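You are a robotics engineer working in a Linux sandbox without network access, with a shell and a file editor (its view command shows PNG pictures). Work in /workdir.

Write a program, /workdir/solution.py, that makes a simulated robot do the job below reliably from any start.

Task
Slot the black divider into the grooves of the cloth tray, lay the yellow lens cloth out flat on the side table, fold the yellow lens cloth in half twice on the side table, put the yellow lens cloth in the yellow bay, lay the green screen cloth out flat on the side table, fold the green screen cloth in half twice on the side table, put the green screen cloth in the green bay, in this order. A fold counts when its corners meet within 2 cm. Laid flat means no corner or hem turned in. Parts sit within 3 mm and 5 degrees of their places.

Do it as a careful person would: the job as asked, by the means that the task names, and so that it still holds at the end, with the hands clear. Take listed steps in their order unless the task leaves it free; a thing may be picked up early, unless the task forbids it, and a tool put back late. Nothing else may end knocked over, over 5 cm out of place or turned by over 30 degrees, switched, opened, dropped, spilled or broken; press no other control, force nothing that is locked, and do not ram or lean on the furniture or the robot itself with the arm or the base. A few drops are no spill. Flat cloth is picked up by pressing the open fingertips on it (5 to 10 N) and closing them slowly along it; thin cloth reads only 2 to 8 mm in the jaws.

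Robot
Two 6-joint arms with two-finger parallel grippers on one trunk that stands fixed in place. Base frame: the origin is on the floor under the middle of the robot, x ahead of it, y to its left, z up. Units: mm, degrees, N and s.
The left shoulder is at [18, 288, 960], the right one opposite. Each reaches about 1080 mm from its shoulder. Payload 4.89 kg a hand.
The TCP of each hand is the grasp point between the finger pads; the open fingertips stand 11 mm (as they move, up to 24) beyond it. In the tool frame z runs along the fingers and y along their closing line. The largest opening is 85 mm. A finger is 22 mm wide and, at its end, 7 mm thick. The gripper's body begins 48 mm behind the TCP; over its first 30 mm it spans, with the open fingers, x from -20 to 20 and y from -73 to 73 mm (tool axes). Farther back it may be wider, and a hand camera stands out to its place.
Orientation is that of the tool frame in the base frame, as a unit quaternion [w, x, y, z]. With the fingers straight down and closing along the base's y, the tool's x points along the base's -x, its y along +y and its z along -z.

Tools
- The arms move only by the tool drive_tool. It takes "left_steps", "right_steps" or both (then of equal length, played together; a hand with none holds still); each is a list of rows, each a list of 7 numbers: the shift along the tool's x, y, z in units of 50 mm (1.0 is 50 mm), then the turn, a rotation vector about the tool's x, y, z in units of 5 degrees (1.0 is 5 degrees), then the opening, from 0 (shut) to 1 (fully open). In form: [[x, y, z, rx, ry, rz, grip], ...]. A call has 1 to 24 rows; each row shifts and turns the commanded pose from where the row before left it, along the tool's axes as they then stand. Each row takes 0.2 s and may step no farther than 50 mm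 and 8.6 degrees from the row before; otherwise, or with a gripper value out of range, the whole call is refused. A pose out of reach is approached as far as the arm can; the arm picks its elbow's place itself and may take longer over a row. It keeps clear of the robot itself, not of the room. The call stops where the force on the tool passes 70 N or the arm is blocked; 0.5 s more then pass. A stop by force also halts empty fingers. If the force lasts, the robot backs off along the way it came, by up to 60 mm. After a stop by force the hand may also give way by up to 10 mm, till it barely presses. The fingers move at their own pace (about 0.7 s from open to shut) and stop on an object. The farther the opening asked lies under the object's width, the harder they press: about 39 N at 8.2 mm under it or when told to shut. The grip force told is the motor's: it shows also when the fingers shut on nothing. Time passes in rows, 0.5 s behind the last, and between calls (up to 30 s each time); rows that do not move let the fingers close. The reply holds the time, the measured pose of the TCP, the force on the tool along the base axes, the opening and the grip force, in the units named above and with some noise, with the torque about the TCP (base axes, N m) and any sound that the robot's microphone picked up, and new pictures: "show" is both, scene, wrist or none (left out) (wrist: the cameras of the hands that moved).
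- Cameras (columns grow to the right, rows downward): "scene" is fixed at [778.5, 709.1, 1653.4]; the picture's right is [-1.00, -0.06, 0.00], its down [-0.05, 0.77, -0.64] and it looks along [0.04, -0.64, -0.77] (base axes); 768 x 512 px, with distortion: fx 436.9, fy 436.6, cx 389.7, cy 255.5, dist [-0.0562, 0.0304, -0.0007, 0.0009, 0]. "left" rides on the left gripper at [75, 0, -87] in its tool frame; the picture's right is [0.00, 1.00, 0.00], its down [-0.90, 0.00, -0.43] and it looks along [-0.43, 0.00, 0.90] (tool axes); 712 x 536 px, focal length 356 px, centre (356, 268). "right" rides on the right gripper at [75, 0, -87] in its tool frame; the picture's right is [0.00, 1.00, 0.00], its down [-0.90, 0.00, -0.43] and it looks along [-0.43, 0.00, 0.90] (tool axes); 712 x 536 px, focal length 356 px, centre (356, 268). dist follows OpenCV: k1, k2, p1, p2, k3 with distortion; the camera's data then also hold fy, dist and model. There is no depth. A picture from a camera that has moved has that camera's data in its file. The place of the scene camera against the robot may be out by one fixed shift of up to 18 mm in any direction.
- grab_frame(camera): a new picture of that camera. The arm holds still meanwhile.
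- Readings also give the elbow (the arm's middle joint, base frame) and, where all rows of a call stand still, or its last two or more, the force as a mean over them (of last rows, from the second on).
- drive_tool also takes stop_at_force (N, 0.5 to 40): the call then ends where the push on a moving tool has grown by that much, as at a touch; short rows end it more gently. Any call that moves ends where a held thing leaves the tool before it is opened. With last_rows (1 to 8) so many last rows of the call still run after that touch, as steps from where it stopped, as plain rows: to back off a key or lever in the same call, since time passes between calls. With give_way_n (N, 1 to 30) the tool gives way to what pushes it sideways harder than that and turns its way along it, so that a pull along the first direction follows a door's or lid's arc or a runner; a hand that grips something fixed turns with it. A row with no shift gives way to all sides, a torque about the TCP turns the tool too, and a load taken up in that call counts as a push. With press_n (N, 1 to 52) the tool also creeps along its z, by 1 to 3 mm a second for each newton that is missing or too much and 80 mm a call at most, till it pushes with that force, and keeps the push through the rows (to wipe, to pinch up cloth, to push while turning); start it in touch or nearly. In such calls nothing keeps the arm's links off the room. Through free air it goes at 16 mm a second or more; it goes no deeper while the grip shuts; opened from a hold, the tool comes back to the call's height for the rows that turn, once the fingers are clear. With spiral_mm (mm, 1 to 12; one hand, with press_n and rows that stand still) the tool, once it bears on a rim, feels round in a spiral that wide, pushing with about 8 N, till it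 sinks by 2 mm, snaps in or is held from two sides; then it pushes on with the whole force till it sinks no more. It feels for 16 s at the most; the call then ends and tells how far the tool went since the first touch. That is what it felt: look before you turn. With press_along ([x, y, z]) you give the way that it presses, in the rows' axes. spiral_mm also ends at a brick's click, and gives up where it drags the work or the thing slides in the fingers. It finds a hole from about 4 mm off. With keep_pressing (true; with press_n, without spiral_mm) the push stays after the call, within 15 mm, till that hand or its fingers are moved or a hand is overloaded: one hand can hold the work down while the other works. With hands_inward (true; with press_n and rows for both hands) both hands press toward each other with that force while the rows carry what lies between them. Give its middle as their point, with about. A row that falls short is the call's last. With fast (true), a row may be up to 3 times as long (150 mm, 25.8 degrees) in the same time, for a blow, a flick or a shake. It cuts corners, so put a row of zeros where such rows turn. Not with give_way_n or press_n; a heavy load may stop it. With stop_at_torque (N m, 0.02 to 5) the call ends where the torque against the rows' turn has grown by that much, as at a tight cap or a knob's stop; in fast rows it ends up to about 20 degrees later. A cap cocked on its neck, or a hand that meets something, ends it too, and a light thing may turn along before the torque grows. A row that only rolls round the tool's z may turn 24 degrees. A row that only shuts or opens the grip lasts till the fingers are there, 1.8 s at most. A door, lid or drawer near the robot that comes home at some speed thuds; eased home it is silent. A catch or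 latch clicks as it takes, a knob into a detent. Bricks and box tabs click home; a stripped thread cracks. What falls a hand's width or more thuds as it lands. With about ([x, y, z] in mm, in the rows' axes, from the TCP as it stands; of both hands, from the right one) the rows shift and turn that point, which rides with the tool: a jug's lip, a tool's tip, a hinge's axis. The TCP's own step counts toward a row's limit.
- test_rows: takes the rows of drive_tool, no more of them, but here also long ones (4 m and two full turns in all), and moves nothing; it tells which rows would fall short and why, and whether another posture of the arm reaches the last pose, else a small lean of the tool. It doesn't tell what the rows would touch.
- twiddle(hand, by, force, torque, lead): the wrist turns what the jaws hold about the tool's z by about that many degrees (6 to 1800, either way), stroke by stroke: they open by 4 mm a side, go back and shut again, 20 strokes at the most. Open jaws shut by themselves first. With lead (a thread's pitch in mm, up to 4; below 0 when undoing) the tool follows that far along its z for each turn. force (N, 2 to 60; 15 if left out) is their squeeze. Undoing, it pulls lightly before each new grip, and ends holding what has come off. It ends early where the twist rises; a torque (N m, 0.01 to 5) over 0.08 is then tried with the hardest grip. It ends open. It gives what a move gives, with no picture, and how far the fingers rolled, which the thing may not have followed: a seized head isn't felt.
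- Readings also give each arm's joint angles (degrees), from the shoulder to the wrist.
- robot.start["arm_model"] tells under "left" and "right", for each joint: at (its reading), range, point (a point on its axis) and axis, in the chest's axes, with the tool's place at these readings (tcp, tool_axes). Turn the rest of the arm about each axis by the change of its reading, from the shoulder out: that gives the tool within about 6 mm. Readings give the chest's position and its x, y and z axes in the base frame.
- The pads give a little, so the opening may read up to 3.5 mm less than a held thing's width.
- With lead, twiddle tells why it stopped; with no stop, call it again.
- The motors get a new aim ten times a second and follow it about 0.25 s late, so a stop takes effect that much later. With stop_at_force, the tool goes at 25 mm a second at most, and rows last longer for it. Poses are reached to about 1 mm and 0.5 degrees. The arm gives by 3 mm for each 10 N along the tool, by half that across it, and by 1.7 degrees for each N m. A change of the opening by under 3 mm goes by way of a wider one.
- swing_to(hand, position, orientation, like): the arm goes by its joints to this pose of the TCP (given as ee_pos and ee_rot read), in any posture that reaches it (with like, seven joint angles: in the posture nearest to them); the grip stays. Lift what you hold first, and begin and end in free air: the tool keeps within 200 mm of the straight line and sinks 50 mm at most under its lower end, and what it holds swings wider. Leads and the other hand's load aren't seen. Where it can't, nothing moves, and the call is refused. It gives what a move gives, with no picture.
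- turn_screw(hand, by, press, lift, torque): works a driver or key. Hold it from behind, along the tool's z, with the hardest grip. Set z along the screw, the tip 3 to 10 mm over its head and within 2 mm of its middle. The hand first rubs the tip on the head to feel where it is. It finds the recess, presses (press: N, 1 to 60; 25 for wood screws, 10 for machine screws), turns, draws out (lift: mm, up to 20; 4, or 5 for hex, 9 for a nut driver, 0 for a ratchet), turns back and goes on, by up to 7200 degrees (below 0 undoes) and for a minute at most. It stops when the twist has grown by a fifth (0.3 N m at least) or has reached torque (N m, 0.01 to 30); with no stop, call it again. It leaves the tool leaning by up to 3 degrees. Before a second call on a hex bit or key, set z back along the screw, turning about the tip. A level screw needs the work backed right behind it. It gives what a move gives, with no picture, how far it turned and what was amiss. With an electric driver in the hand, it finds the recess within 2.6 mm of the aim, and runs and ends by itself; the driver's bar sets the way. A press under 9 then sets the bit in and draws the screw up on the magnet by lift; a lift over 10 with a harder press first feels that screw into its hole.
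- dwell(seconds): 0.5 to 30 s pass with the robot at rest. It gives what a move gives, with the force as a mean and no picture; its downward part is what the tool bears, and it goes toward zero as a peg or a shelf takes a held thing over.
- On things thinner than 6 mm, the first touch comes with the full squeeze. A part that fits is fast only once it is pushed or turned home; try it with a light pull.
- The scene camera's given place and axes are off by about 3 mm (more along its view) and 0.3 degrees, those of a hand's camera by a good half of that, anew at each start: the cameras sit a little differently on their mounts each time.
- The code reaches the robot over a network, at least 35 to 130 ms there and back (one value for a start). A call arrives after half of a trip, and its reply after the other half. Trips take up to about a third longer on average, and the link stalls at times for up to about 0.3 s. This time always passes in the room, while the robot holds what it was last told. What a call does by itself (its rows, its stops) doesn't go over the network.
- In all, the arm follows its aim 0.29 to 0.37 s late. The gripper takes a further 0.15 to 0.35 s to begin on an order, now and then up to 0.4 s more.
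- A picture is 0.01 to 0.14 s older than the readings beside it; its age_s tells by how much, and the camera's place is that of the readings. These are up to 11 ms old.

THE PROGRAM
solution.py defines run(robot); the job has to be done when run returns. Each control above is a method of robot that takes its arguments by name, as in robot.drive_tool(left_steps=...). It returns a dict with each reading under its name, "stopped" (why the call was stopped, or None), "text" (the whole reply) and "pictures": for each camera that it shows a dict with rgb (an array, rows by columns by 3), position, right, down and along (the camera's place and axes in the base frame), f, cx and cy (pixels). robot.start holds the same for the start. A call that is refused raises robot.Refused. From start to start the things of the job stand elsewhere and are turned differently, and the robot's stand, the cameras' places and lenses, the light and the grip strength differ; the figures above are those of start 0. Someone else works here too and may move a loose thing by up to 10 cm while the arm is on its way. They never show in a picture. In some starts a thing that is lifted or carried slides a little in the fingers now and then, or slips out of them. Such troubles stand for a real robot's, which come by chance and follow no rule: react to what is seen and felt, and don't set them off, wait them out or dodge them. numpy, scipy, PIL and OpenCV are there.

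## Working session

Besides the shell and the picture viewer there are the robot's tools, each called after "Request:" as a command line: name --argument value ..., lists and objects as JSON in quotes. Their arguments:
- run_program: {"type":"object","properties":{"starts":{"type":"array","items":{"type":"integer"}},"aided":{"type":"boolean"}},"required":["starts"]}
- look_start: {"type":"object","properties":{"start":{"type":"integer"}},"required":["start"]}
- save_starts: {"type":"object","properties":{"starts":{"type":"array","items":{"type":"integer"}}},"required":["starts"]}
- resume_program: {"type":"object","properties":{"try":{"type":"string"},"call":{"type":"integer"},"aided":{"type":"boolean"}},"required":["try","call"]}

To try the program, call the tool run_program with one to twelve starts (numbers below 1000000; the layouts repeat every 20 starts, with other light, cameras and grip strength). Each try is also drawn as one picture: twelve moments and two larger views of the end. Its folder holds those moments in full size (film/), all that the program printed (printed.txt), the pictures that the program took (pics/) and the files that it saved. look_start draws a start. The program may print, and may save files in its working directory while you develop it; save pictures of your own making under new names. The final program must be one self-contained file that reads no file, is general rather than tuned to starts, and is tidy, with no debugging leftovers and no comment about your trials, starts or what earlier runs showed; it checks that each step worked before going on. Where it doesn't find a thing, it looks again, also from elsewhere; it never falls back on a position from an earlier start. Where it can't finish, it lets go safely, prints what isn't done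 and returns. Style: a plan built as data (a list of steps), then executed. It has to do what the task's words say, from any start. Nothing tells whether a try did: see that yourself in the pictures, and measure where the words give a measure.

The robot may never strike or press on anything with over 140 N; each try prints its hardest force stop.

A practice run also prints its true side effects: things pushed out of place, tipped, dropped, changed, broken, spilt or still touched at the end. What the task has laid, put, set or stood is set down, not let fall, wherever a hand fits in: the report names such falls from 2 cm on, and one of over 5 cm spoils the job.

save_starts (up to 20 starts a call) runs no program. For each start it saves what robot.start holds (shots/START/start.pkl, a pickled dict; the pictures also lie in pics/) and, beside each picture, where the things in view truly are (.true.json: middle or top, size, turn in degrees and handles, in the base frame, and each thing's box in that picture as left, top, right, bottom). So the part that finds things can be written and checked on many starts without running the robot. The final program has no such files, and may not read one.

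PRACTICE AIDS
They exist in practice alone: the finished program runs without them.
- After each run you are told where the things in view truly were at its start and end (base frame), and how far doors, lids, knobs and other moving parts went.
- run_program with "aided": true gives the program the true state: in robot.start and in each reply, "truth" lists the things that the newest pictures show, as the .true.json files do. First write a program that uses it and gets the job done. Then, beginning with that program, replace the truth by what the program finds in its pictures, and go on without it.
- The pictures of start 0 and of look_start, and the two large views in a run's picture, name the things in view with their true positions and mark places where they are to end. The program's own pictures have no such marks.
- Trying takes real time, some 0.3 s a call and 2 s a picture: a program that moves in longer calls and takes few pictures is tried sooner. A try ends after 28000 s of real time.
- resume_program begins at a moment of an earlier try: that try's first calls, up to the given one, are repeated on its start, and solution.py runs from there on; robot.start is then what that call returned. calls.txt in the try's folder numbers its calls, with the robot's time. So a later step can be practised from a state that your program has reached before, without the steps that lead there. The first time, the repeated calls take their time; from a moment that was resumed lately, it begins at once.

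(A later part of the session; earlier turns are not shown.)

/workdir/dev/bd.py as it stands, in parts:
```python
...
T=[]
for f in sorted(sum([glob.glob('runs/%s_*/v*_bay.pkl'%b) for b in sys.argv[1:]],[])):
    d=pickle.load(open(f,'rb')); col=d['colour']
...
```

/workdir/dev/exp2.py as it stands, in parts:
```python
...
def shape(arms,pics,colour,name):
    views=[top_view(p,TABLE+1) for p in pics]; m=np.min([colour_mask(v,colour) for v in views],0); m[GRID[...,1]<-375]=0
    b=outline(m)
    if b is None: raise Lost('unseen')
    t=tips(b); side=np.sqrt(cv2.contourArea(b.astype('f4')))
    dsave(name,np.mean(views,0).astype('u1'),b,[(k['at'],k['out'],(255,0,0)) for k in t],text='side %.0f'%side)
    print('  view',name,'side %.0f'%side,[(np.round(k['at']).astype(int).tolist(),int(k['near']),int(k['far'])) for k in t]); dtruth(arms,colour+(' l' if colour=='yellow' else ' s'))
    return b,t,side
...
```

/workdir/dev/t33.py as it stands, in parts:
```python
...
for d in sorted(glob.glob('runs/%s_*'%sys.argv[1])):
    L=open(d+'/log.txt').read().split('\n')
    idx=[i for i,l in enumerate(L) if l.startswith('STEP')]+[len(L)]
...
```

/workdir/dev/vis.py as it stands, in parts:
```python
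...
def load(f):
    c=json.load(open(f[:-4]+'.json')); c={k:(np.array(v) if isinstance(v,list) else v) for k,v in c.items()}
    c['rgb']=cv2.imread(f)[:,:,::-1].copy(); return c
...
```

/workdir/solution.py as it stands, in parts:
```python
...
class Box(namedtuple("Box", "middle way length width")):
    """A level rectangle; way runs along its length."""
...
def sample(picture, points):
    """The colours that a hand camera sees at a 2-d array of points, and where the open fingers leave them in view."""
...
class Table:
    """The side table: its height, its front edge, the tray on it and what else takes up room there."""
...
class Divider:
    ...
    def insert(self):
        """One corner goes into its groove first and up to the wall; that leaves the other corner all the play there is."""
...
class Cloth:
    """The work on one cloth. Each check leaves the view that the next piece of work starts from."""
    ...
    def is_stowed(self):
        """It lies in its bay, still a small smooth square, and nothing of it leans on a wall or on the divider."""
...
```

View /tmp/a.png

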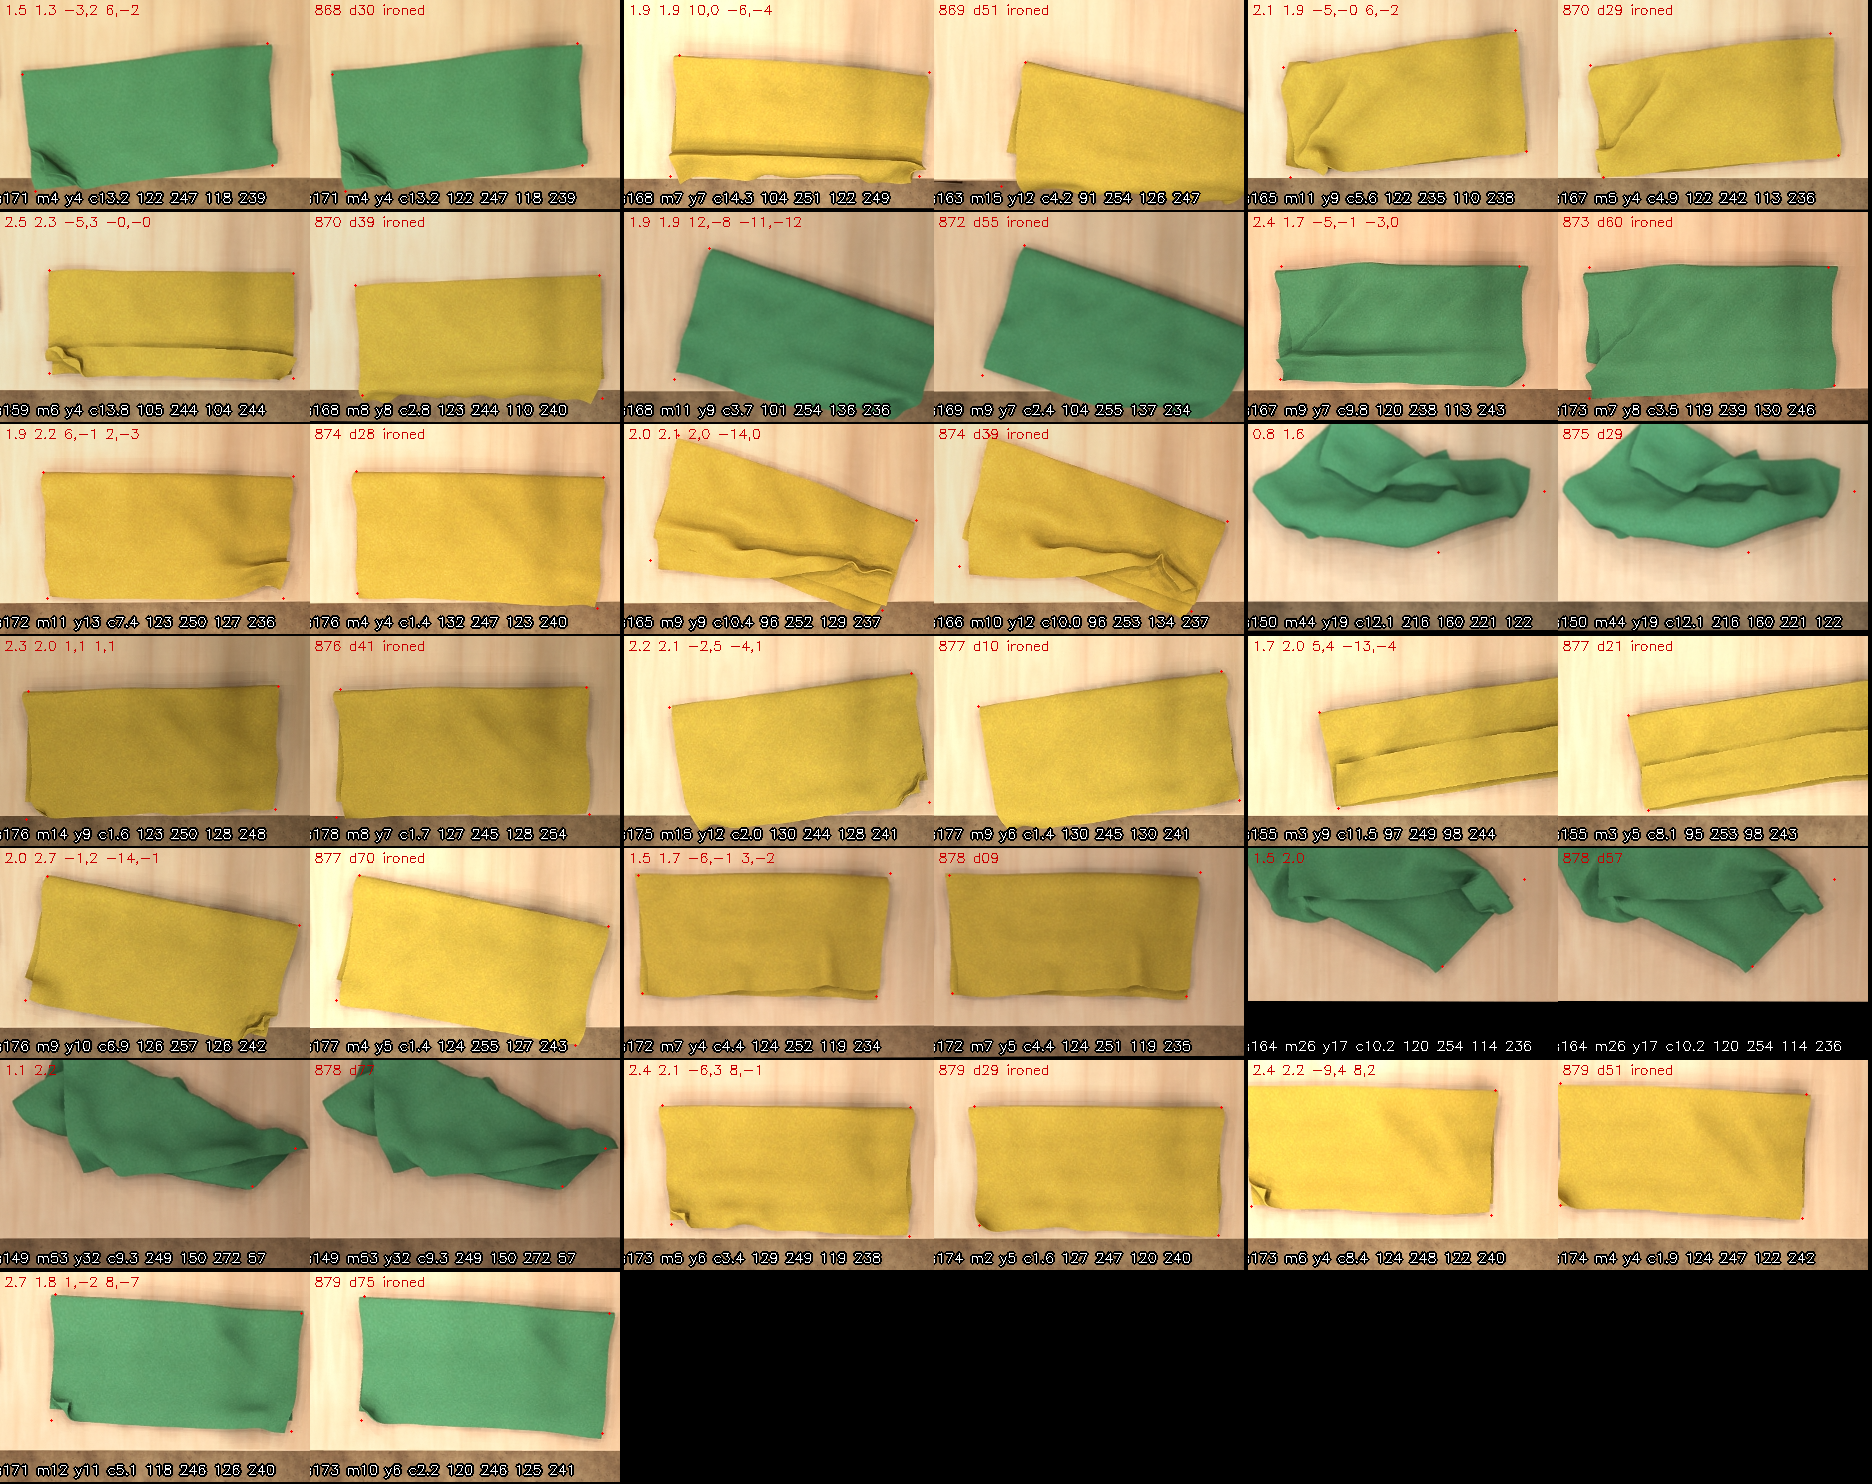

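View /tmp/b.png

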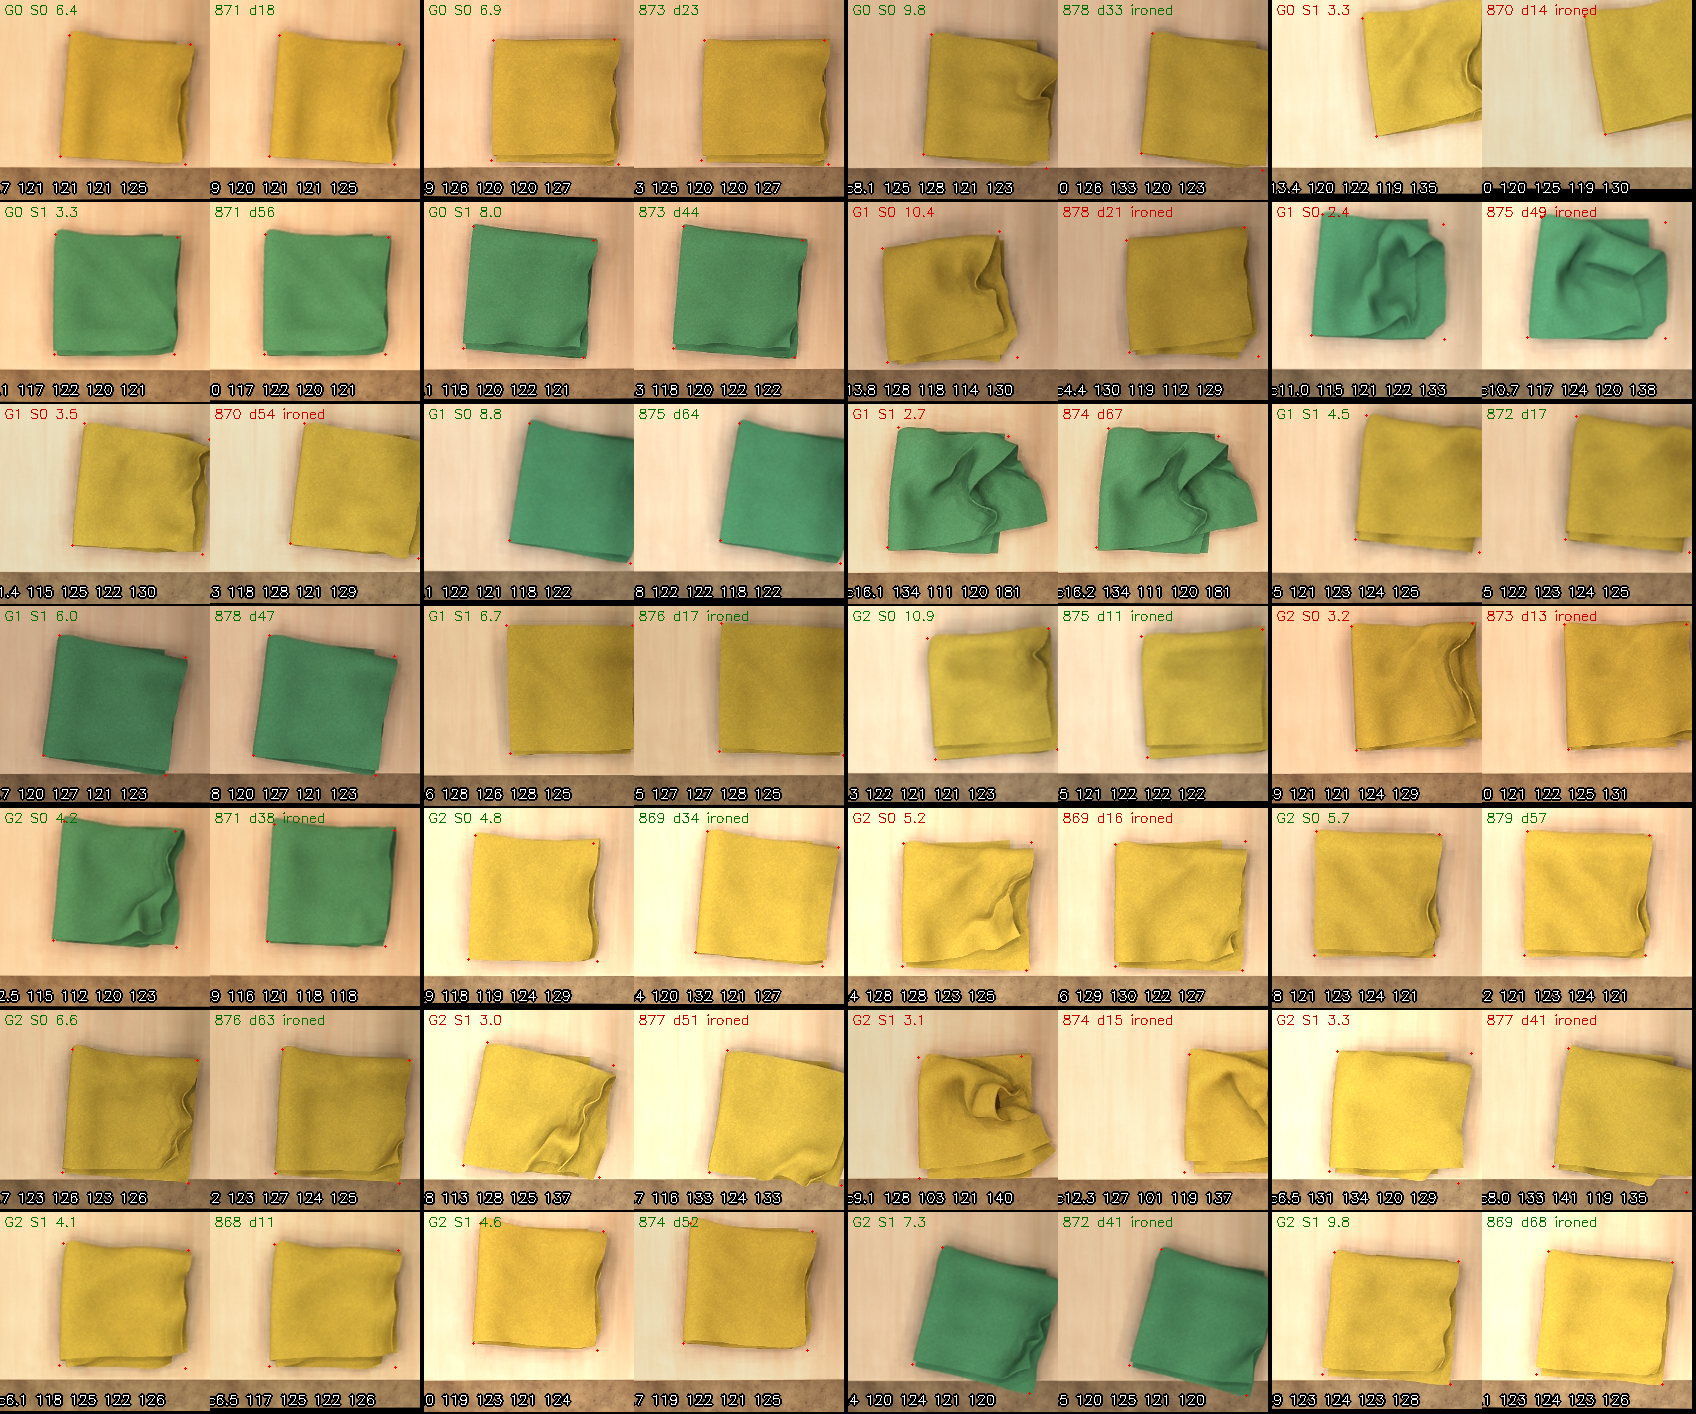

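```bash
cd /workdir; cat dev/bd.py | head -30; cat > dev/t34.py <<'EOF'
import sys,glob,re,cv2,numpy as np
ims=[]
for d in sorted(glob.glob('runs/%s_*'%sys.argv[1])):
    L=open(d+'/log.txt').read().split('\n')
    bays=sorted(glob.glob(d+'/d*_bay_*.jpg'),key=lambda f:int(f.split('/')[-1][1:].split('_')[0]))
    B=[i for i,l in enumerate(L) if l.startswith('BAY')]
    for f,i in zip(bays,B):
        nxt=next((x for x in L[i:] if x.startswith(('STEP','JOB'))),'')
        ok=nxt.startswith('JOB') or ' 0 clk' in nxt
        g=next(x for x in L[i::-1] if x.startswith('PINCH'))
        im=cv2.imread(f)[130:,:].copy(); im=cv2.resize(im,None,fx=.66,fy=.66,interpolation=cv2.INTER_AREA)
        cv2.putText(im,d[-3:]+' '+L[i]+' '+g[-12:],(4,im.shape[0]-8),0,.5,(0,255,0) if ok else (0,0,255),2); ims.append(im)
n=4; ims+=[ims[0]*0]*(-len(ims)%n)
cv2.imwrite(sys.argv[2],np.vstack([np.hstack(ims[i:i+n]) for i in range(0,len(ims),n)]))
EOF
python dev/t34.py 032 /tmp/a.png; for s in 868 869 870 871 872 874 876; do echo == $s; awk '/LAID/{f=1} /STEP slide/{f=0} f' runs/032_start$s/log.txt | grep -A6 "^FIT" | grep -v "^--" | cut -c1-120 | grep -v "g85\|g84" ; done | head -150
```

```text
import sys,glob,pickle,types; sys.path.insert(0,'.')
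import solution
from solution import *
solution.dbay=lambda *a:None
T=[]
for f in sorted(sum([glob.glob('runs/%s_*/v*_bay.pkl'%b) for b in sys.argv[1:]],[])):
    d=pickle.load(open(f,'rb')); col=d['colour']
    t=Table(None); t.tray=Box(*d['tray']); t.z=d['z']; t.over_tray=lambda:d['after']
    c=Cloth(t,col); c.bare=d.get('bare') or (np.median(TopView(d['before'],t.z+FLOOR).grain()[t.bay(col).holds(GRID,-20)]) if 'before' in d else 30)
    solution.say=lambda *a:0
    r=c.in_tray(d['after'])
    if r is None: continue
    ok=c.is_stowed(); v=TopView(d['after'],t.z+FLOOR+6); cv=ClothView([v],r)
    depth=cv2.distanceTransform(r.astype(np.uint8),cv2.DIST_L2,5)
    dd=np.sort(depth[(cv.creases>4)&(depth>4)])[::-1]; deep=dd[20] if len(dd)>20 else 0
    fl=TopView(d['after'],t.z+FLOOR); bay=t.bay(col)
    wall=(fl.colour(col)&fl.seen&bay.holds(GRID,45)&~bay.holds(GRID,10)).sum()
    i,j=cell(bay.middle); im=np.ascontiguousarray(v.rgb[i-105:i+105,j-110:j+110][::-1,::-1,::-1])
    s='%s/%s d%.0f w%d'%(f[14:17],f.split('/')[-1][1:3],deep,wall)
    cv2.putText(im,s,(2,12),0,.45,(255,255,255),3);cv2.putText(im,s,(2,12),0,.45,(0,110,0) if ok else (0,0,220),1); T.append((deep,im))
T=[t[1] for t in sorted(T,key=lambda t:t[0])]; c=8
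while len(T)%c: T.append(T[0]*0)
cv2.imwrite('/tmp/bay.png',np.vstack([np.hstack(T[i:i+c]) for i in range(0,len(T),c)]))
== 868
FIT 2.70 [682.2, -135.2, 739.9, 59.0, 2.1, -0.1]
#26 t91 clk 66.7 R[7] [684, -134, 776] e1 F[0.5, 0.0, 0.3] g58.1
#27 t93 clk 67.9 R[7] [683, -134, 773] e21 F[0.6, 1.0, 0.6] g58.1 STOP stopped in row 3 (right hand): the force on the t
#28 t94 clk 69.5 R[4] [684, -135, 772] e21 F[-2.0, -3.5, 6.8] g59.0
#29 t97 clk 71.2 R[1] [683, -135, 773] e21 F[0.1, -0.6, 0.2] g79.2
#30 t98 clk 72.6 R[3] [683, -134, 786] e3 F[0.0, -0.5, 0.6] g79.2
#31 t99 clk 74.1 R[4] [683, -134, 839] e1 F[-0.3, -1.5, -0.5] g79.2
FIT 2.76 [697.4, -95.3, 740.0, 59.3, 1.2, 0.8]
#44 t142 clk 103.0 R[7] [699, -95, 776] e1 F[-0.3, -0.5, -0.7] g57.8
#45 t144 clk 104.2 R[6] [698, -95, 774] e22 F[0.5, 0.2, 0.7] g57.8 STOP stopped in row 3 (right hand): the force on the 
#46 t145 clk 105.7 R[4] [699, -95, 773] e21 F[-1.7, -0.9, 5.0] g58.3
#47 t148 clk 107.5 R[1] [699, -95, 774] e22 F[0.0, -0.2, -0.7] g78.7
#48 t149 clk 108.8 R[3] [698, -95, 786] e4 F[0.7, -0.6, -0.2] g78.7
#49 t150 clk 110.4 R[4] [699, -95, 840] e0 F[0.5, 0.2, -0.3] g78.7
FIT 2.79 [704.1, -74.3, 740.0, 59.3, 0.4, 1.4]
#62 t190 clk 138.2 R[7] [704, -74, 776] e1 F[-0.1, 0.1, 0.3] g58.1
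#63 t191 clk 140.1 R[6] [705, -74, 760] e8 F[0.0, -0.2, 1.2] g58.1 STOP stopped in row 6 (right hand): the force on the 
#64 t192 clk 141.6 R[4] [705, -74, 760] e8 F[1.4, 0.3, 5.1] g58.4
#65 t196 clk 144.6 R[6] [706, -74, 762] e10 F[2.2, -1.6, 6.5] g46.1
#66 t199 clk 146.7 R[7] [704, -74, 846] e3 F[-0.3, -0.1, -0.5] g46.1
#67 t202 clk 149.3 R[9] [616, -17, 778] e0 F[-0.3, -0.2, -0.7] g46.1
== 869
FIT 2.93 [663.5, -33.4, 742.4, 90.0, 0.1, -0.1]
#24 t89 clk 68.2 R[7] [664, -32, 780] e2 F[-0.3, 0.1, 0.7] g58.0
#25 t93 clk 70.4 R[7] [663, -33, 759] e5 F[-0.8, -0.3, 0.8] g58.0 STOP stopped in row 7 (right hand): the force on the t
#26 t94 clk 72.1 R[4] [663, -33, 759] e5 F[0.8, -1.2, 5.6] g58.0
#27 t98 clk 75.5 R[6] [663, -33, 762] e8 F[0.8, -0.3, 4.8] g46.0
#28 t102 clk 77.8 R[7] [663, -33, 847] e2 F[0.8, -0.7, -0.2] g46.0
#29 t107 clk 81.0 R[12] [614, -207, 778] e1 F[0.1, 0.9, 0.0] g46.0
FIT 2.90 [615.1, -208.8, 741.7, 90.0, -0.2, -5.9]
#43 t151 clk 113.1 R[7] [612, -208, 778] e1 F[-0.4, -0.3, -0.2] g58.0
#44 t153 clk 115.6 R[7] [615, -209, 756] e3 F[-1.4, -0.3, 1.9] g58.0 STOP stopped in row 7 (right hand): the force on th
#45 t155 clk 117.2 R[4] [616, -209, 756] e3 F[0.9, -0.3, 4.1] g58.6
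#46 t159 clk 120.4 R[6] [616, -210, 759] e6 F[1.7, -0.4, 8.2] g45.9
#47 t162 clk 122.9 R[8] [614, -210, 845] e4 F[0.3, 0.7, -0.4] g45.9
#48 t166 clk 126.1 R[12] [614, -32, 780] e3 F[0.5, -0.2, -0.1] g45.9
FIT 0.93 [642.0, -41.5, 763.5, 90.3, 0.8, -90.3]
#68 t229 clk 173.5 R[6] [642, -41, 818] e1 F[0.7, -0.2, 0.2] g40.6
#69 t231 clk 175.9 R[8] [641, -42, 788] e1 F[-0.3, 0.8, 1.1] g40.6
#70 t233 clk 177.8 R[1] [641, -42, 788] e1 F[0.8, 0.3, 0.2] g2.8
#71 t235 clk 179.8 R[6] [642, -41, 856] e1 F[-0.1, -0.6, -0.4] g2.8
#72 t238 clk 181.2 R[3] [644, -64, 834] e1 F[-0.4, 0.4, 0.0] g2.8
#73 t243 clk 185.0 R[17] [644, -65, 788] e19 F[0.1, -0.4, 0.9] g2.8 STOP stopped in row 15 (right hand): the force on th
== 870
FIT 2.72 [657.8, -32.0, 740.1, 86.9, 0.7, 0.1]
#24 t92 clk 65.8 R[7] [657, -31, 776] e1 F[-0.5, 0.0, 0.0] g58.3
#25 t95 clk 67.9 R[7] [659, -32, 760] e7 F[-0.3, 0.2, 0.2] g58.3 STOP stopped in row 7 (right hand): the force on the to
#26 t96 clk 69.5 R[4] [659, -32, 759] e7 F[-1.3, -0.6, 6.4] g58.7
#27 t98 clk 71.8 R[6] [658, -32, 762] e10 F[-2.1, -0.6, 7.6] g45.9
#28 t101 clk 74.0 R[7] [658, -32, 842] e7 F[-0.1, -0.3, -0.4] g35.6 STOP stopped in row 7 (right hand): the held thing l
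SETBACK the grip was lost
FIT 2.73 [665.4, -32.1, 740.2, 88.4, 0.1, 0.7]
#38 t135 clk 97.5 R[7] [666, -31, 775] e2 F[-0.1, 0.5, 0.1] g58.3
#39 t138 clk 99.4 R[6] [665, -32, 760] e7 F[-0.5, 0.4, 0.8] g58.3 STOP stopped in row 6 (right hand): the force on the t
#40 t140 clk 100.9 R[4] [666, -32, 759] e7 F[0.8, -0.5, 6.9] g58.7
#41 t142 clk 103.2 R[6] [667, -32, 763] e11 F[-0.3, 0.2, 0.9] g34.5 STOP stopped in row 5 (right hand): the held thing l
#42 t144 clk 104.6 R[1] [667, -32, 763] e11 F[0.1, 0.1, -0.1] g54.5
#43 t146 clk 105.9 R[3] [668, -31, 779] e1 F[-0.1, 0.2, -0.1] g54.5
FIT 2.70 [734.4, 0.1, 740.2, 96.6, 1.1, -0.3]
#57 t189 clk 136.9 R[7] [734, 2, 775] e2 F[-0.1, -0.7, -0.7] g58.0
#58 t191 clk 138.8 R[6] [734, 2, 760] e7 F[-0.8, 0.0, -0.1] g58.4 STOP stopped in row 6 (right hand): the force on the t
#59 t193 clk 140.4 R[4] [735, 2, 759] e7 F[-0.5, 0.1, 6.8] g58.7
#60 t197 clk 142.9 R[6] [734, 2, 762] e10 F[-1.3, -0.7, 6.3] g45.9
#61 t200 clk 145.1 R[7] [734, 0, 846] e3 F[-0.5, 0.5, -0.7] g45.9
#62 t203 clk 147.9 R[10] [616, -65, 778] e0 F[-1.4, -0.1, -0.8] g45.9
== 871
FIT 2.73 [659.5, -1.6, 740.3, 90.0, -0.0, -0.0]
#24 t90 clk 66.5 R[7] [661, -2, 776] e1 F[-0.2, -0.6, -0.2] g58.5
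#25 t93 clk 68.6 R[7] [660, -1, 760] e7 F[0.4, -0.5, 0.6] g58.5 STOP stopped in row 7 (right hand): the force on the too
#26 t95 clk 70.1 R[4] [660, -1, 759] e7 F[-1.4, -0.5, 6.5] g59.2
#27 t97 clk 72.5 R[6] [660, -1, 762] e9 F[-1.7, -1.1, 7.1] g46.3
#28 t101 clk 74.6 R[7] [659, -2, 846] e3 F[-0.1, 0.2, 0.0] g46.3
#29 t104 clk 77.0 R[12] [620, 160, 838] e61 F[-0.2, 0.4, -0.1] g46.3 || right hand out of reach, approached as far as th
FIT 2.64 [667.9, 128.2, 739.8, 83.0, -1.0, -2.3]
#37 t146 clk 98.8 R[7] [667, 128, 776] e1 F[0.6, -0.3, -0.2] g58.5 || stops so far: 1, the hardest at 87 N
#38 t153 clk 100.7 R[6] [668, 128, 761] e10 F[-0.7, -0.4, 2.1] g58.5 STOP stopped in row 6 (right hand): the force on th
#39 t161 clk 102.2 R[4] [668, 128, 761] e9 F[-0.5, -1.0, 6.1] g58.9 || stops so far: 1, the hardest at 87 N
#40 t178 clk 105.4 R[6] [667, 128, 765] e13 F[-1.1, 0.1, 1.3] g36.8 STOP stopped in row 6 (right hand): the held thing l
#41 t183 clk 106.9 R[1] [667, 128, 765] e13 F[0.3, -0.3, -0.9] g56.5 || stops so far: 1, the hardest at 87 N
#42 t188 clk 108.3 R[3] [667, 128, 780] e1 F[0.7, -0.6, 0.3] g56.5 || stops so far: 1, the hardest at 87 N
FIT 2.58 [707.5, 32.4, 739.8, 84.0, 1.0, -2.2]
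#56 t252 clk 140.8 R[7] [706, 34, 776] e1 F[0.7, 0.9, -0.1] g58.1 || stops so far: 1, the hardest at 87 N
#57 t254 clk 142.7 R[7] [706, 32, 761] e9 F[-0.7, -0.6, 1.8] g58.3 STOP stopped in row 7 (right hand): the force on the 
#58 t255 clk 144.3 R[4] [707, 32, 761] e9 F[-0.9, -2.0, 5.9] g58.3 || stops so far: 1, the hardest at 87 N
#59 t264 clk 147.6 R[6] [706, 33, 763] e11 F[-2.8, -0.4, 6.1] g46.0 || stops so far: 1, the hardest at 87 N
#60 t270 clk 149.8 R[7] [709, 32, 846] e3 F[-0.9, 0.3, 0.1] g45.7 || stops so far: 1, the hardest at 87 N
#61 t274 clk 152.5 R[10] [616, -63, 777] e1 F[-0.1, -0.8, -0.4] g45.7 || stops so far: 1, the hardest at 87 N
== 872
FIT 2.80 [655.4, -28.6, 740.3, 90.0, -0.0, -0.3]
#25 t88 clk 67.9 R[7] [657, -29, 776] e2 F[0.3, 0.1, 0.3] g58.1
#26 t91 clk 69.8 R[6] [656, -29, 760] e7 F[-0.2, 1.0, 0.9] g58.1 STOP stopped in row 6 (right hand): the force on the to
#27 t92 clk 71.3 R[4] [656, -29, 759] e7 F[-1.0, -0.7, 6.0] g58.8
#28 t95 clk 74.6 R[6] [656, -29, 763] e11 F[-2.6, -0.5, 6.7] g35.9
#29 t98 clk 76.3 R[1] [656, -29, 763] e11 F[-0.1, 0.0, 0.1] g56.0
#30 t99 clk 77.7 R[3] [655, -30, 777] e2 F[0.2, 0.4, 0.9] g56.0
FIT 2.83 [726.8, -8.2, 739.9, 95.9, 0.2, 0.3]
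#44 t142 clk 108.0 R[7] [728, -8, 777] e1 F[0.7, -0.7, 0.2] g58.1
#45 t144 clk 110.2 R[7] [728, -7, 759] e8 F[1.0, 1.3, 1.4] g58.1 STOP stopped in row 7 (right hand): the force on the to
#46 t146 clk 111.7 R[4] [728, -7, 759] e8 F[-0.5, -0.8, 5.8] g58.1
#47 t150 clk 114.1 R[6] [728, -8, 762] e10 F[-0.9, 2.3, 5.9] g46.2
#48 t153 clk 116.2 R[7] [727, -8, 846] e3 F[0.4, -0.5, -0.7] g46.2
#49 t157 clk 119.0 R[10] [613, -62, 777] e2 F[0.0, -0.7, -0.7] g46.2
== 874
FIT 2.78 [657.6, -60.1, 740.1, 88.4, 0.1, 0.4]
#31 t117 clk 84.5 R[7] [658, -60, 774] e2 F[0.2, 0.9, 0.4] g58.4
#32 t119 clk 86.4 R[6] [658, -59, 759] e7 F[-1.0, 0.5, 2.3] g58.4 STOP stopped in row 6 (right hand): the force on the t
#33 t121 clk 88.0 R[4] [658, -58, 759] e7 F[-1.0, -1.4, 6.8] g58.9
#34 t125 clk 92.0 R[6] [659, -58, 762] e10 F[3.1, -0.2, 6.0] g46.0
#35 t129 clk 94.3 R[7] [656, -60, 845] e4 F[0.0, -0.7, -0.4] g46.0
#36 t133 clk 97.5 R[12] [614, -232, 778] e2 F[-0.6, 0.2, 1.0] g46.0
FIT 2.82 [614.5, -236.6, 740.4, 90.0, -0.1, -0.1]
#50 t175 clk 129.1 R[7] [614, -235, 777] e2 F[1.0, 0.2, 0.3] g57.9
#51 t178 clk 131.2 R[7] [616, -235, 760] e7 F[-0.4, -0.1, 0.2] g57.9 STOP stopped in row 7 (right hand): the force on th
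#52 t180 clk 132.8 R[4] [617, -235, 759] e7 F[-0.4, -0.4, 5.8] g58.3
#53 t182 clk 135.1 R[6] [617, -235, 761] e9 F[3.1, -0.2, 5.7] g45.9
#54 t185 clk 137.3 R[7] [613, -238, 845] e4 F[0.8, 0.3, -1.4] g45.9
#55 t189 clk 140.5 R[12] [616, -61, 777] e2 F[-0.5, 0.3, -0.2] g45.9
FIT 3.83 [748.3, -397.9, 772.2, 97.5, -19.1, -2.2]
#74 t255 clk 186.4 R[7] [748, -409, 808] e2 F[-0.6, 0.0, -0.3] g57.9
#75 t257 clk 188.6 R[7] [748, -402, 782] e1 F[1.0, 0.3, -0.7] g57.9
#76 t260 clk 191.0 R[6] [748, -402, 783] e1 F[-1.1, -0.4, 0.5] g45.8
#77 t263 clk 193.1 R[6] [750, -397, 848] e2 F[0.3, 0.4, -0.6] g45.8
#78 t268 clk 197.7 R[19] [614, -62, 778] e1 F[-0.3, -0.1, -0.2] g45.8
#79 t271 clk 199.7 R[6] [614, -60, 762] e6 F[-0.7, 0.6, 1.5] g45.8 STOP stopped in row 6 (right hand): the force on the 
== 876
FIT 2.97 [664.1, -36.4, 744.4, 92.3, 0.2, -1.2]
#24 t98 clk 67.6 R[7] [664, -36, 783] e3 F[-0.1, 0.7, 0.3] g58.1
#25 t101 clk 69.9 R[7] [663, -35, 760] e4 F[-0.2, -0.1, 0.4] g58.1 STOP stopped in row 7 (right hand): the force on the 
#26 t102 clk 71.5 R[4] [663, -35, 760] e4 F[-1.2, -0.5, 6.3] g58.7
#27 t105 clk 73.7 R[6] [663, -35, 762] e6 F[-2.3, -0.2, 5.2] g46.2
#28 t108 clk 75.8 R[7] [663, -36, 847] e3 F[0.1, -0.5, -0.6] g46.2
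#29 t113 clk 79.0 R[12] [611, -211, 777] e1 F[-0.4, -0.4, 0.9] g46.2
FIT 2.72 [611.4, -212.0, 742.8, 89.9, -0.3, -6.2]
#43 t158 clk 110.2 R[7] [607, -213, 779] e1 F[0.2, -0.3, 0.1] g58.1
#44 t160 clk 112.4 R[7] [611, -211, 756] e1 F[-0.8, -0.1, 3.2] g58.1
#45 t162 clk 114.6 R[6] [612, -211, 758] e4 F[3.4, -0.1, 7.9] g45.9
#46 t165 clk 117.0 R[8] [610, -212, 845] e4 F[-0.2, 0.4, -0.6] g45.9
#47 t169 clk 120.0 R[11] [613, -38, 778] e2 F[0.6, -1.0, -0.3] g45.9
#48 t171 clk 121.9 R[6] [612, -37, 762] e6 F[-0.2, 0.2, 1.7] g45.9 STOP stopped in row 6 (right hand): the force on the 
FIT 2.97 [669.4, -195.5, 744.5, 80.3, 0.2, 0.8]
#78 t267 clk 189.4 R[7] [670, -195, 781] e1 F[0.0, -0.2, 0.2] g58.0
#79 t269 clk 191.7 R[7] [669, -195, 760] e3 F[-0.5, -0.5, 0.2] g58.0 STOP stopped in row 7 (right hand): the force on th
#80 t271 clk 193.2 R[4] [670, -195, 759] e3 F[-0.8, -0.1, 5.7] g58.3
#81 t275 clk 196.0 R[6] [671, -196, 762] e5 F[0.6, 0.1, 5.2] g45.9 STOP stopped in row 4 (right hand): the held thing le
#82 t278 clk 198.2 R[7] [670, -196, 848] e1 F[0.0, 0.5, -0.9] g45.9
#83 t282 clk 200.9 R[10] [611, -57, 779] e1 F[-0.6, -0.1, -0.1] g45.9
FIT 1.02 [640.6, -58.7, 765.4, 90.0, 0.0, -90.4]
#100 t338 clk 240.7 R[6] [641, -59, 821] e0 F[-0.4, 0.4, -1.1] g39.3
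#101 t342 clk 243.1 R[8] [641, -59, 790] e0 F[-0.8, 0.2, -0.4] g39.3
```

View /tmp/a.png

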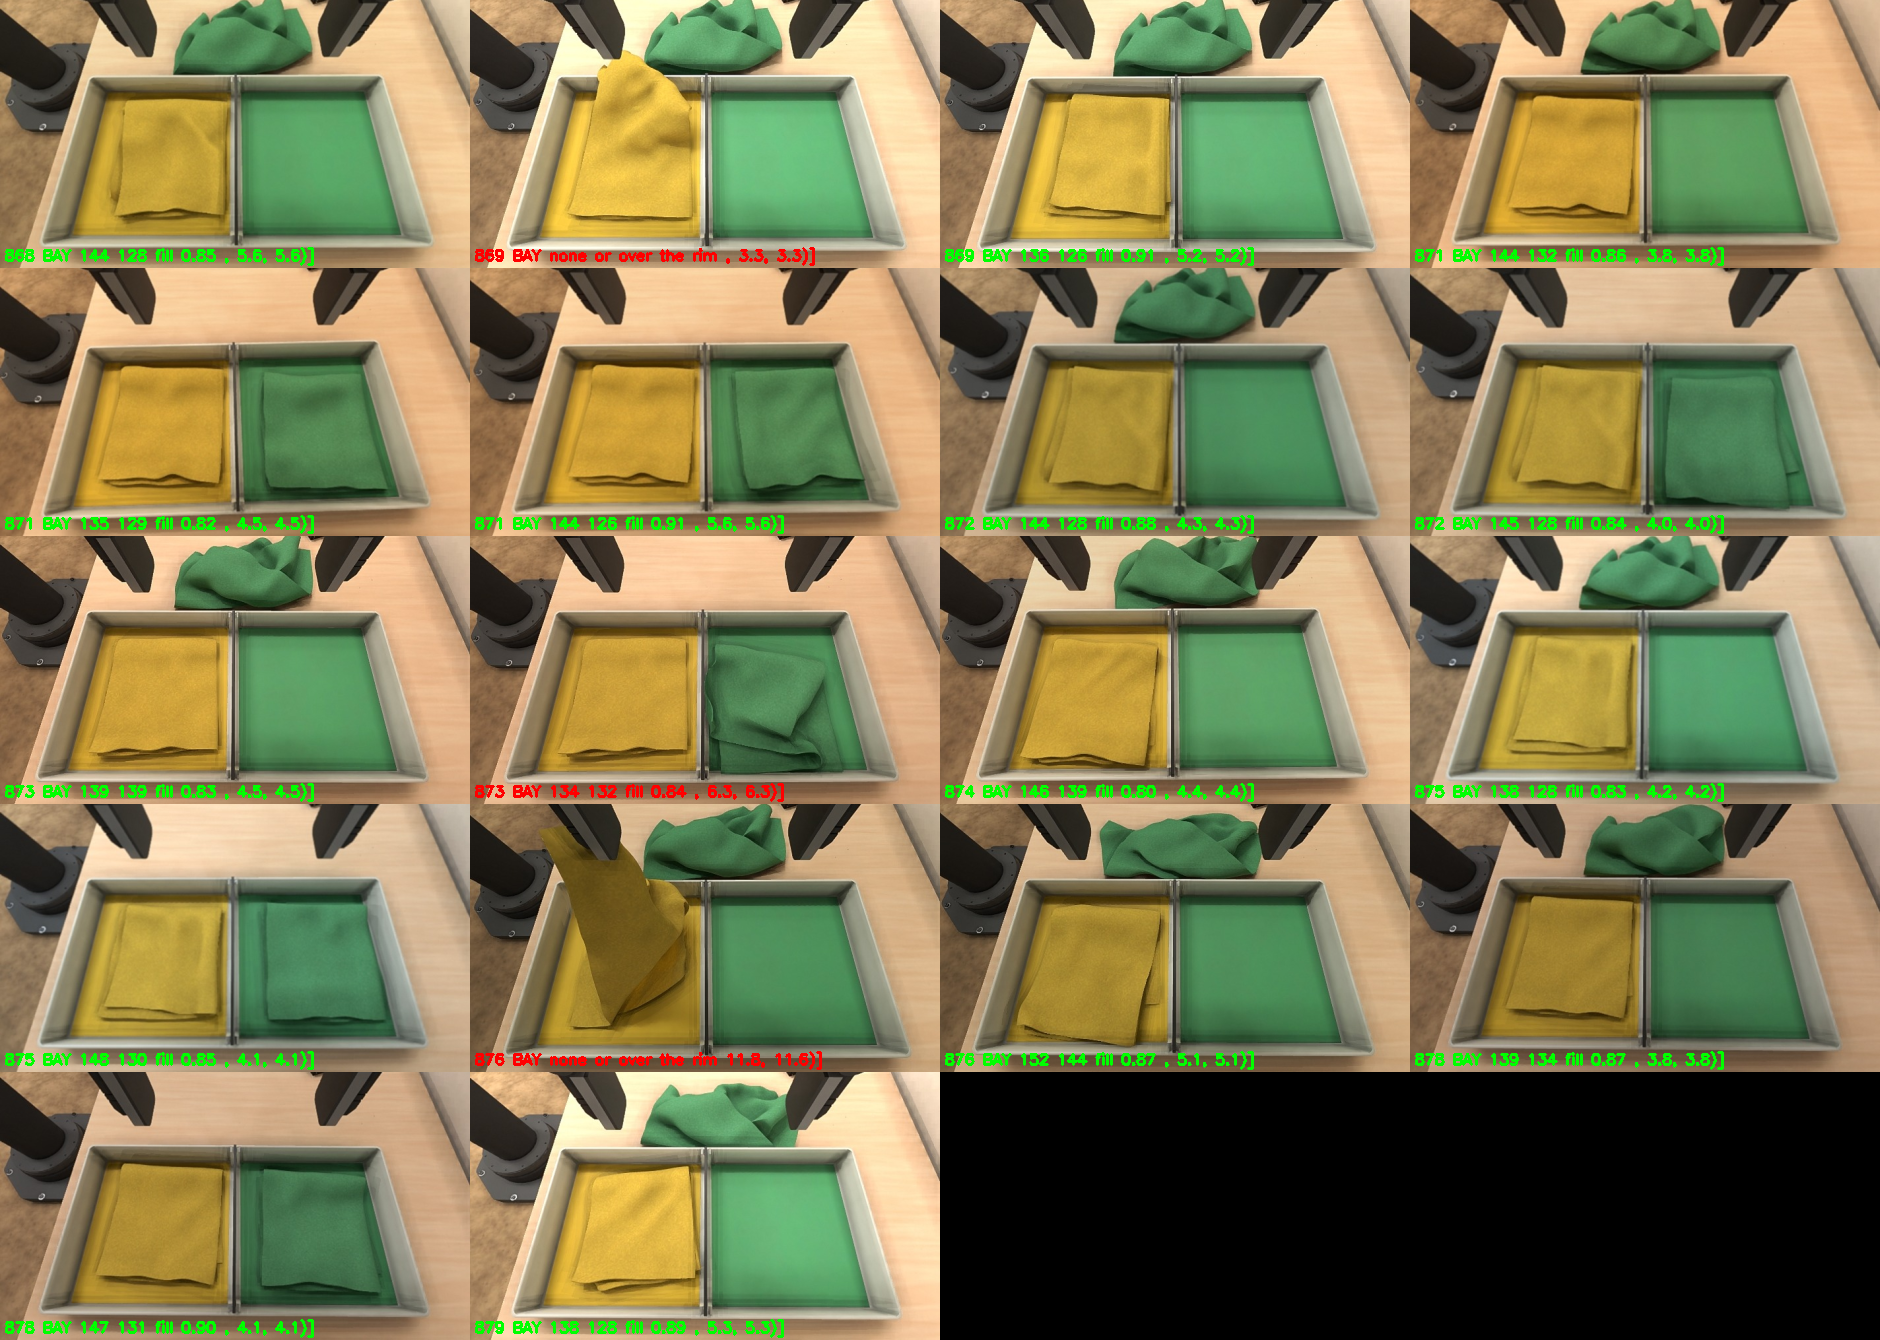

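```bash
cd /workdir; grep -B6 -A22 "BAY none" runs/032_start876/log.txt | cut -c1-170; cat > /tmp/bv.py <<'EOF'
import sys,glob,pickle; sys.path.insert(0,'/workdir')
import solution
from solution import *
solution.dbay=lambda *a:None; solution.say=lambda *a:0
T=[]
for f in sorted(glob.glob('runs/032_*/v*_bay.pkl')):
    d=pickle.load(open(f,'rb')); col=d['colour']
    t=Table(None); t.tray=Box(*d['tray']); t.z=d['z']; t.over_tray=lambda:d['after']
    c=Cloth(t,col); c.bare=d['bare']
    if not c.is_stowed(): continue
    bay=t.bay(col); s=np.arange(-92,92,0.5)
    P=np.stack(np.meshgrid(bay.middle[0]-s,bay.middle[1]-s,indexing='ij'),-1)
    im=sample(d['after'],np.dstack([P,np.full(P.shape[:2],t.z+10)]))[0].astype(np.float32)
    im=np.clip((im-im[100:260,100:260].mean((0,1)))*2.2+im[100:260,100:260].mean((0,1)),0,255).astype(np.uint8)[:,:,::-1].copy()
    cv2.putText(im,f[14:17]+'/'+f.split('/')[-1][1:3],(2,12),0,.45,(0,0,255),1); cv2.line(im,(5,360),(45,360),(0,0,255),2); T.append(im)
c=5
while len(T)%c: T.append(T[0]*0)
cv2.imwrite('/tmp/bay.png',np.vstack([np.hstack(T[i:i+c]) for i in range(0,len(T),c)]))
EOF
python /tmp/bv.py
```

```text
#227 t1175 clk 555.1 R[14] [687, -509, 884] e1 F[-0.3, 0.6, 0.3] g21.5
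#228 t1177 clk 556.7 R[4] [713, -478, 779] e1 F[-0.7, -0.7, -0.4] g0.2
#229 t1180 clk 558.0 R[3] [713, -478, 773] e7 F[-0.4, 0.4, 1.7] g0.2
#230 t1196 clk 561.9 R[12] [694, -497, 769] e28 F[0.4, 0.3, 2.9] g52.3
#231 t1200 clk 563.5 R[4] [694, -497, 828] e1 F[0.4, 0.0, 0.1] g52.0
#232 t1210 clk 566.9 L[13] [615, 279, 1024] e0 F[0.6, 0.6, -0.6] g85.3 R[13] [820, -431, 928] e1 F[0.1, -0.2, -0.1] g85.1
BAY none or over the rim
#233 t1224 clk 570.6 R[13] [706, -122, 923] e2 F[-0.1, -0.4, -0.6] g85.1
#234 t1229 clk 572.4 R[4] [770, -123, 984] e1 F[-0.7, 0.7, -0.6] g85.1
  view d23 quarter side 175 sides [336, 90, 283, 171] miss [38.4, 0.8, 41.5, 39.4] stray 41.8 crease 3.5 7.0 mid [809.0, -84.0] flaws [0.0, np.float64(3.2), np.float64(5.
#235 t1234 clk 574.4 R[5] [706, -61, 924] e0 F[-1.6, -0.2, -0.4] g85.1
#236 t1239 clk 576.3 R[5] [791, -81, 984] e1 F[0.1, 0.4, 0.2] g85.1
  view d24 half side 176 sides [340, 110, 273, 169] miss [38.2, 0.5, 57.7, 33.7] stray 47.3 crease 3.1 6.6 mid [830.0, -41.0] flaws [0.0, np.float64(3.4), np.float64(6.6)
#237 t1246 clk 579.2 L[9] [748, 48, 1072] e2 F[-0.6, -0.2, -0.9] g85.3 R[9] [746, -171, 1075] e2 F[0.3, -0.6, -0.3] g85.1
#238 t1252 clk 581.7 L[6] [691, 192, 1154] e2 F[-0.3, -0.7, -0.2] g85.3 R[6] [690, -189, 1154] e1 F[-0.2, 0.7, -0.5] g85.1
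#239 t1259 clk 583.9 L[6] [761, 319, 1176] e2 F[-0.4, 0.2, -0.3] g85.3 R[6] [760, -321, 1173] e2 F[0.3, -1.5, -0.4] g85.1
#240 t1267 clk 587.3 L[12] [745, -100, 1074] e1 F[0.6, -0.2, -0.3] g85.3 R[12] [749, -320, 1075] e2 F[-0.1, -0.2, 0.0] g85.1
  view d25 look side 51 sides [65, 27, 121, 57] miss [4.7, 4.1, 1.1, 26.6] stray 14.8 crease 1.2 2.9 mid [787.0, -314.0] flaws [np.float64(5.4), np.float64(7.1), np.float
STEP lay the yellow cloth out flat 2 clk 587
#241 t1287 clk 592.3 L[12] [614, 279, 1023] e1 F[0.0, 0.5, 0.2] g85.3 R[12] [782, -307, 773] e5 F[-0.5, -0.2, 10.9] g40.5
#242 t1293 clk 593.7 R[3] [782, -307, 773] e6 F[0.7, 0.6, 7.5] g40.6
#243 t1314 clk 596.8 R[12] [770, -321, 777] e23 F[1.8, 1.6, 8.0] g8.2
#244 t1325 clk 598.9 R[3] [769, -322, 794] e3 F[0.3, -0.2, -0.1] g5.0
PINCH pick_up [('r', 8.2, 5.0)]
#245 t1350 clk 603.6 R[20] [742, 97, 1100] e1 F[-0.3, 0.7, -0.8] g5.0
#246 t1369 clk 608.4 R[19] [744, -243, 798] e2 F[0.1, -0.1, 0.0] g5.0
#247 t1379 clk 611.0 L[9] [731, -1, 994] e1 F[-0.6, -0.1, 0.3] g85.3
  view d26 peek side 137 sides [133, 259, 161, 95] miss [4.4, 27.5, 4.3, 1.4] stray 29.7 crease 9.6 19.6 mid [742.0, -201.0] flaws [np.float64(10.1), np.float64(10.5), np
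  trail length 169 flaw 16.3 worst 0.0
```

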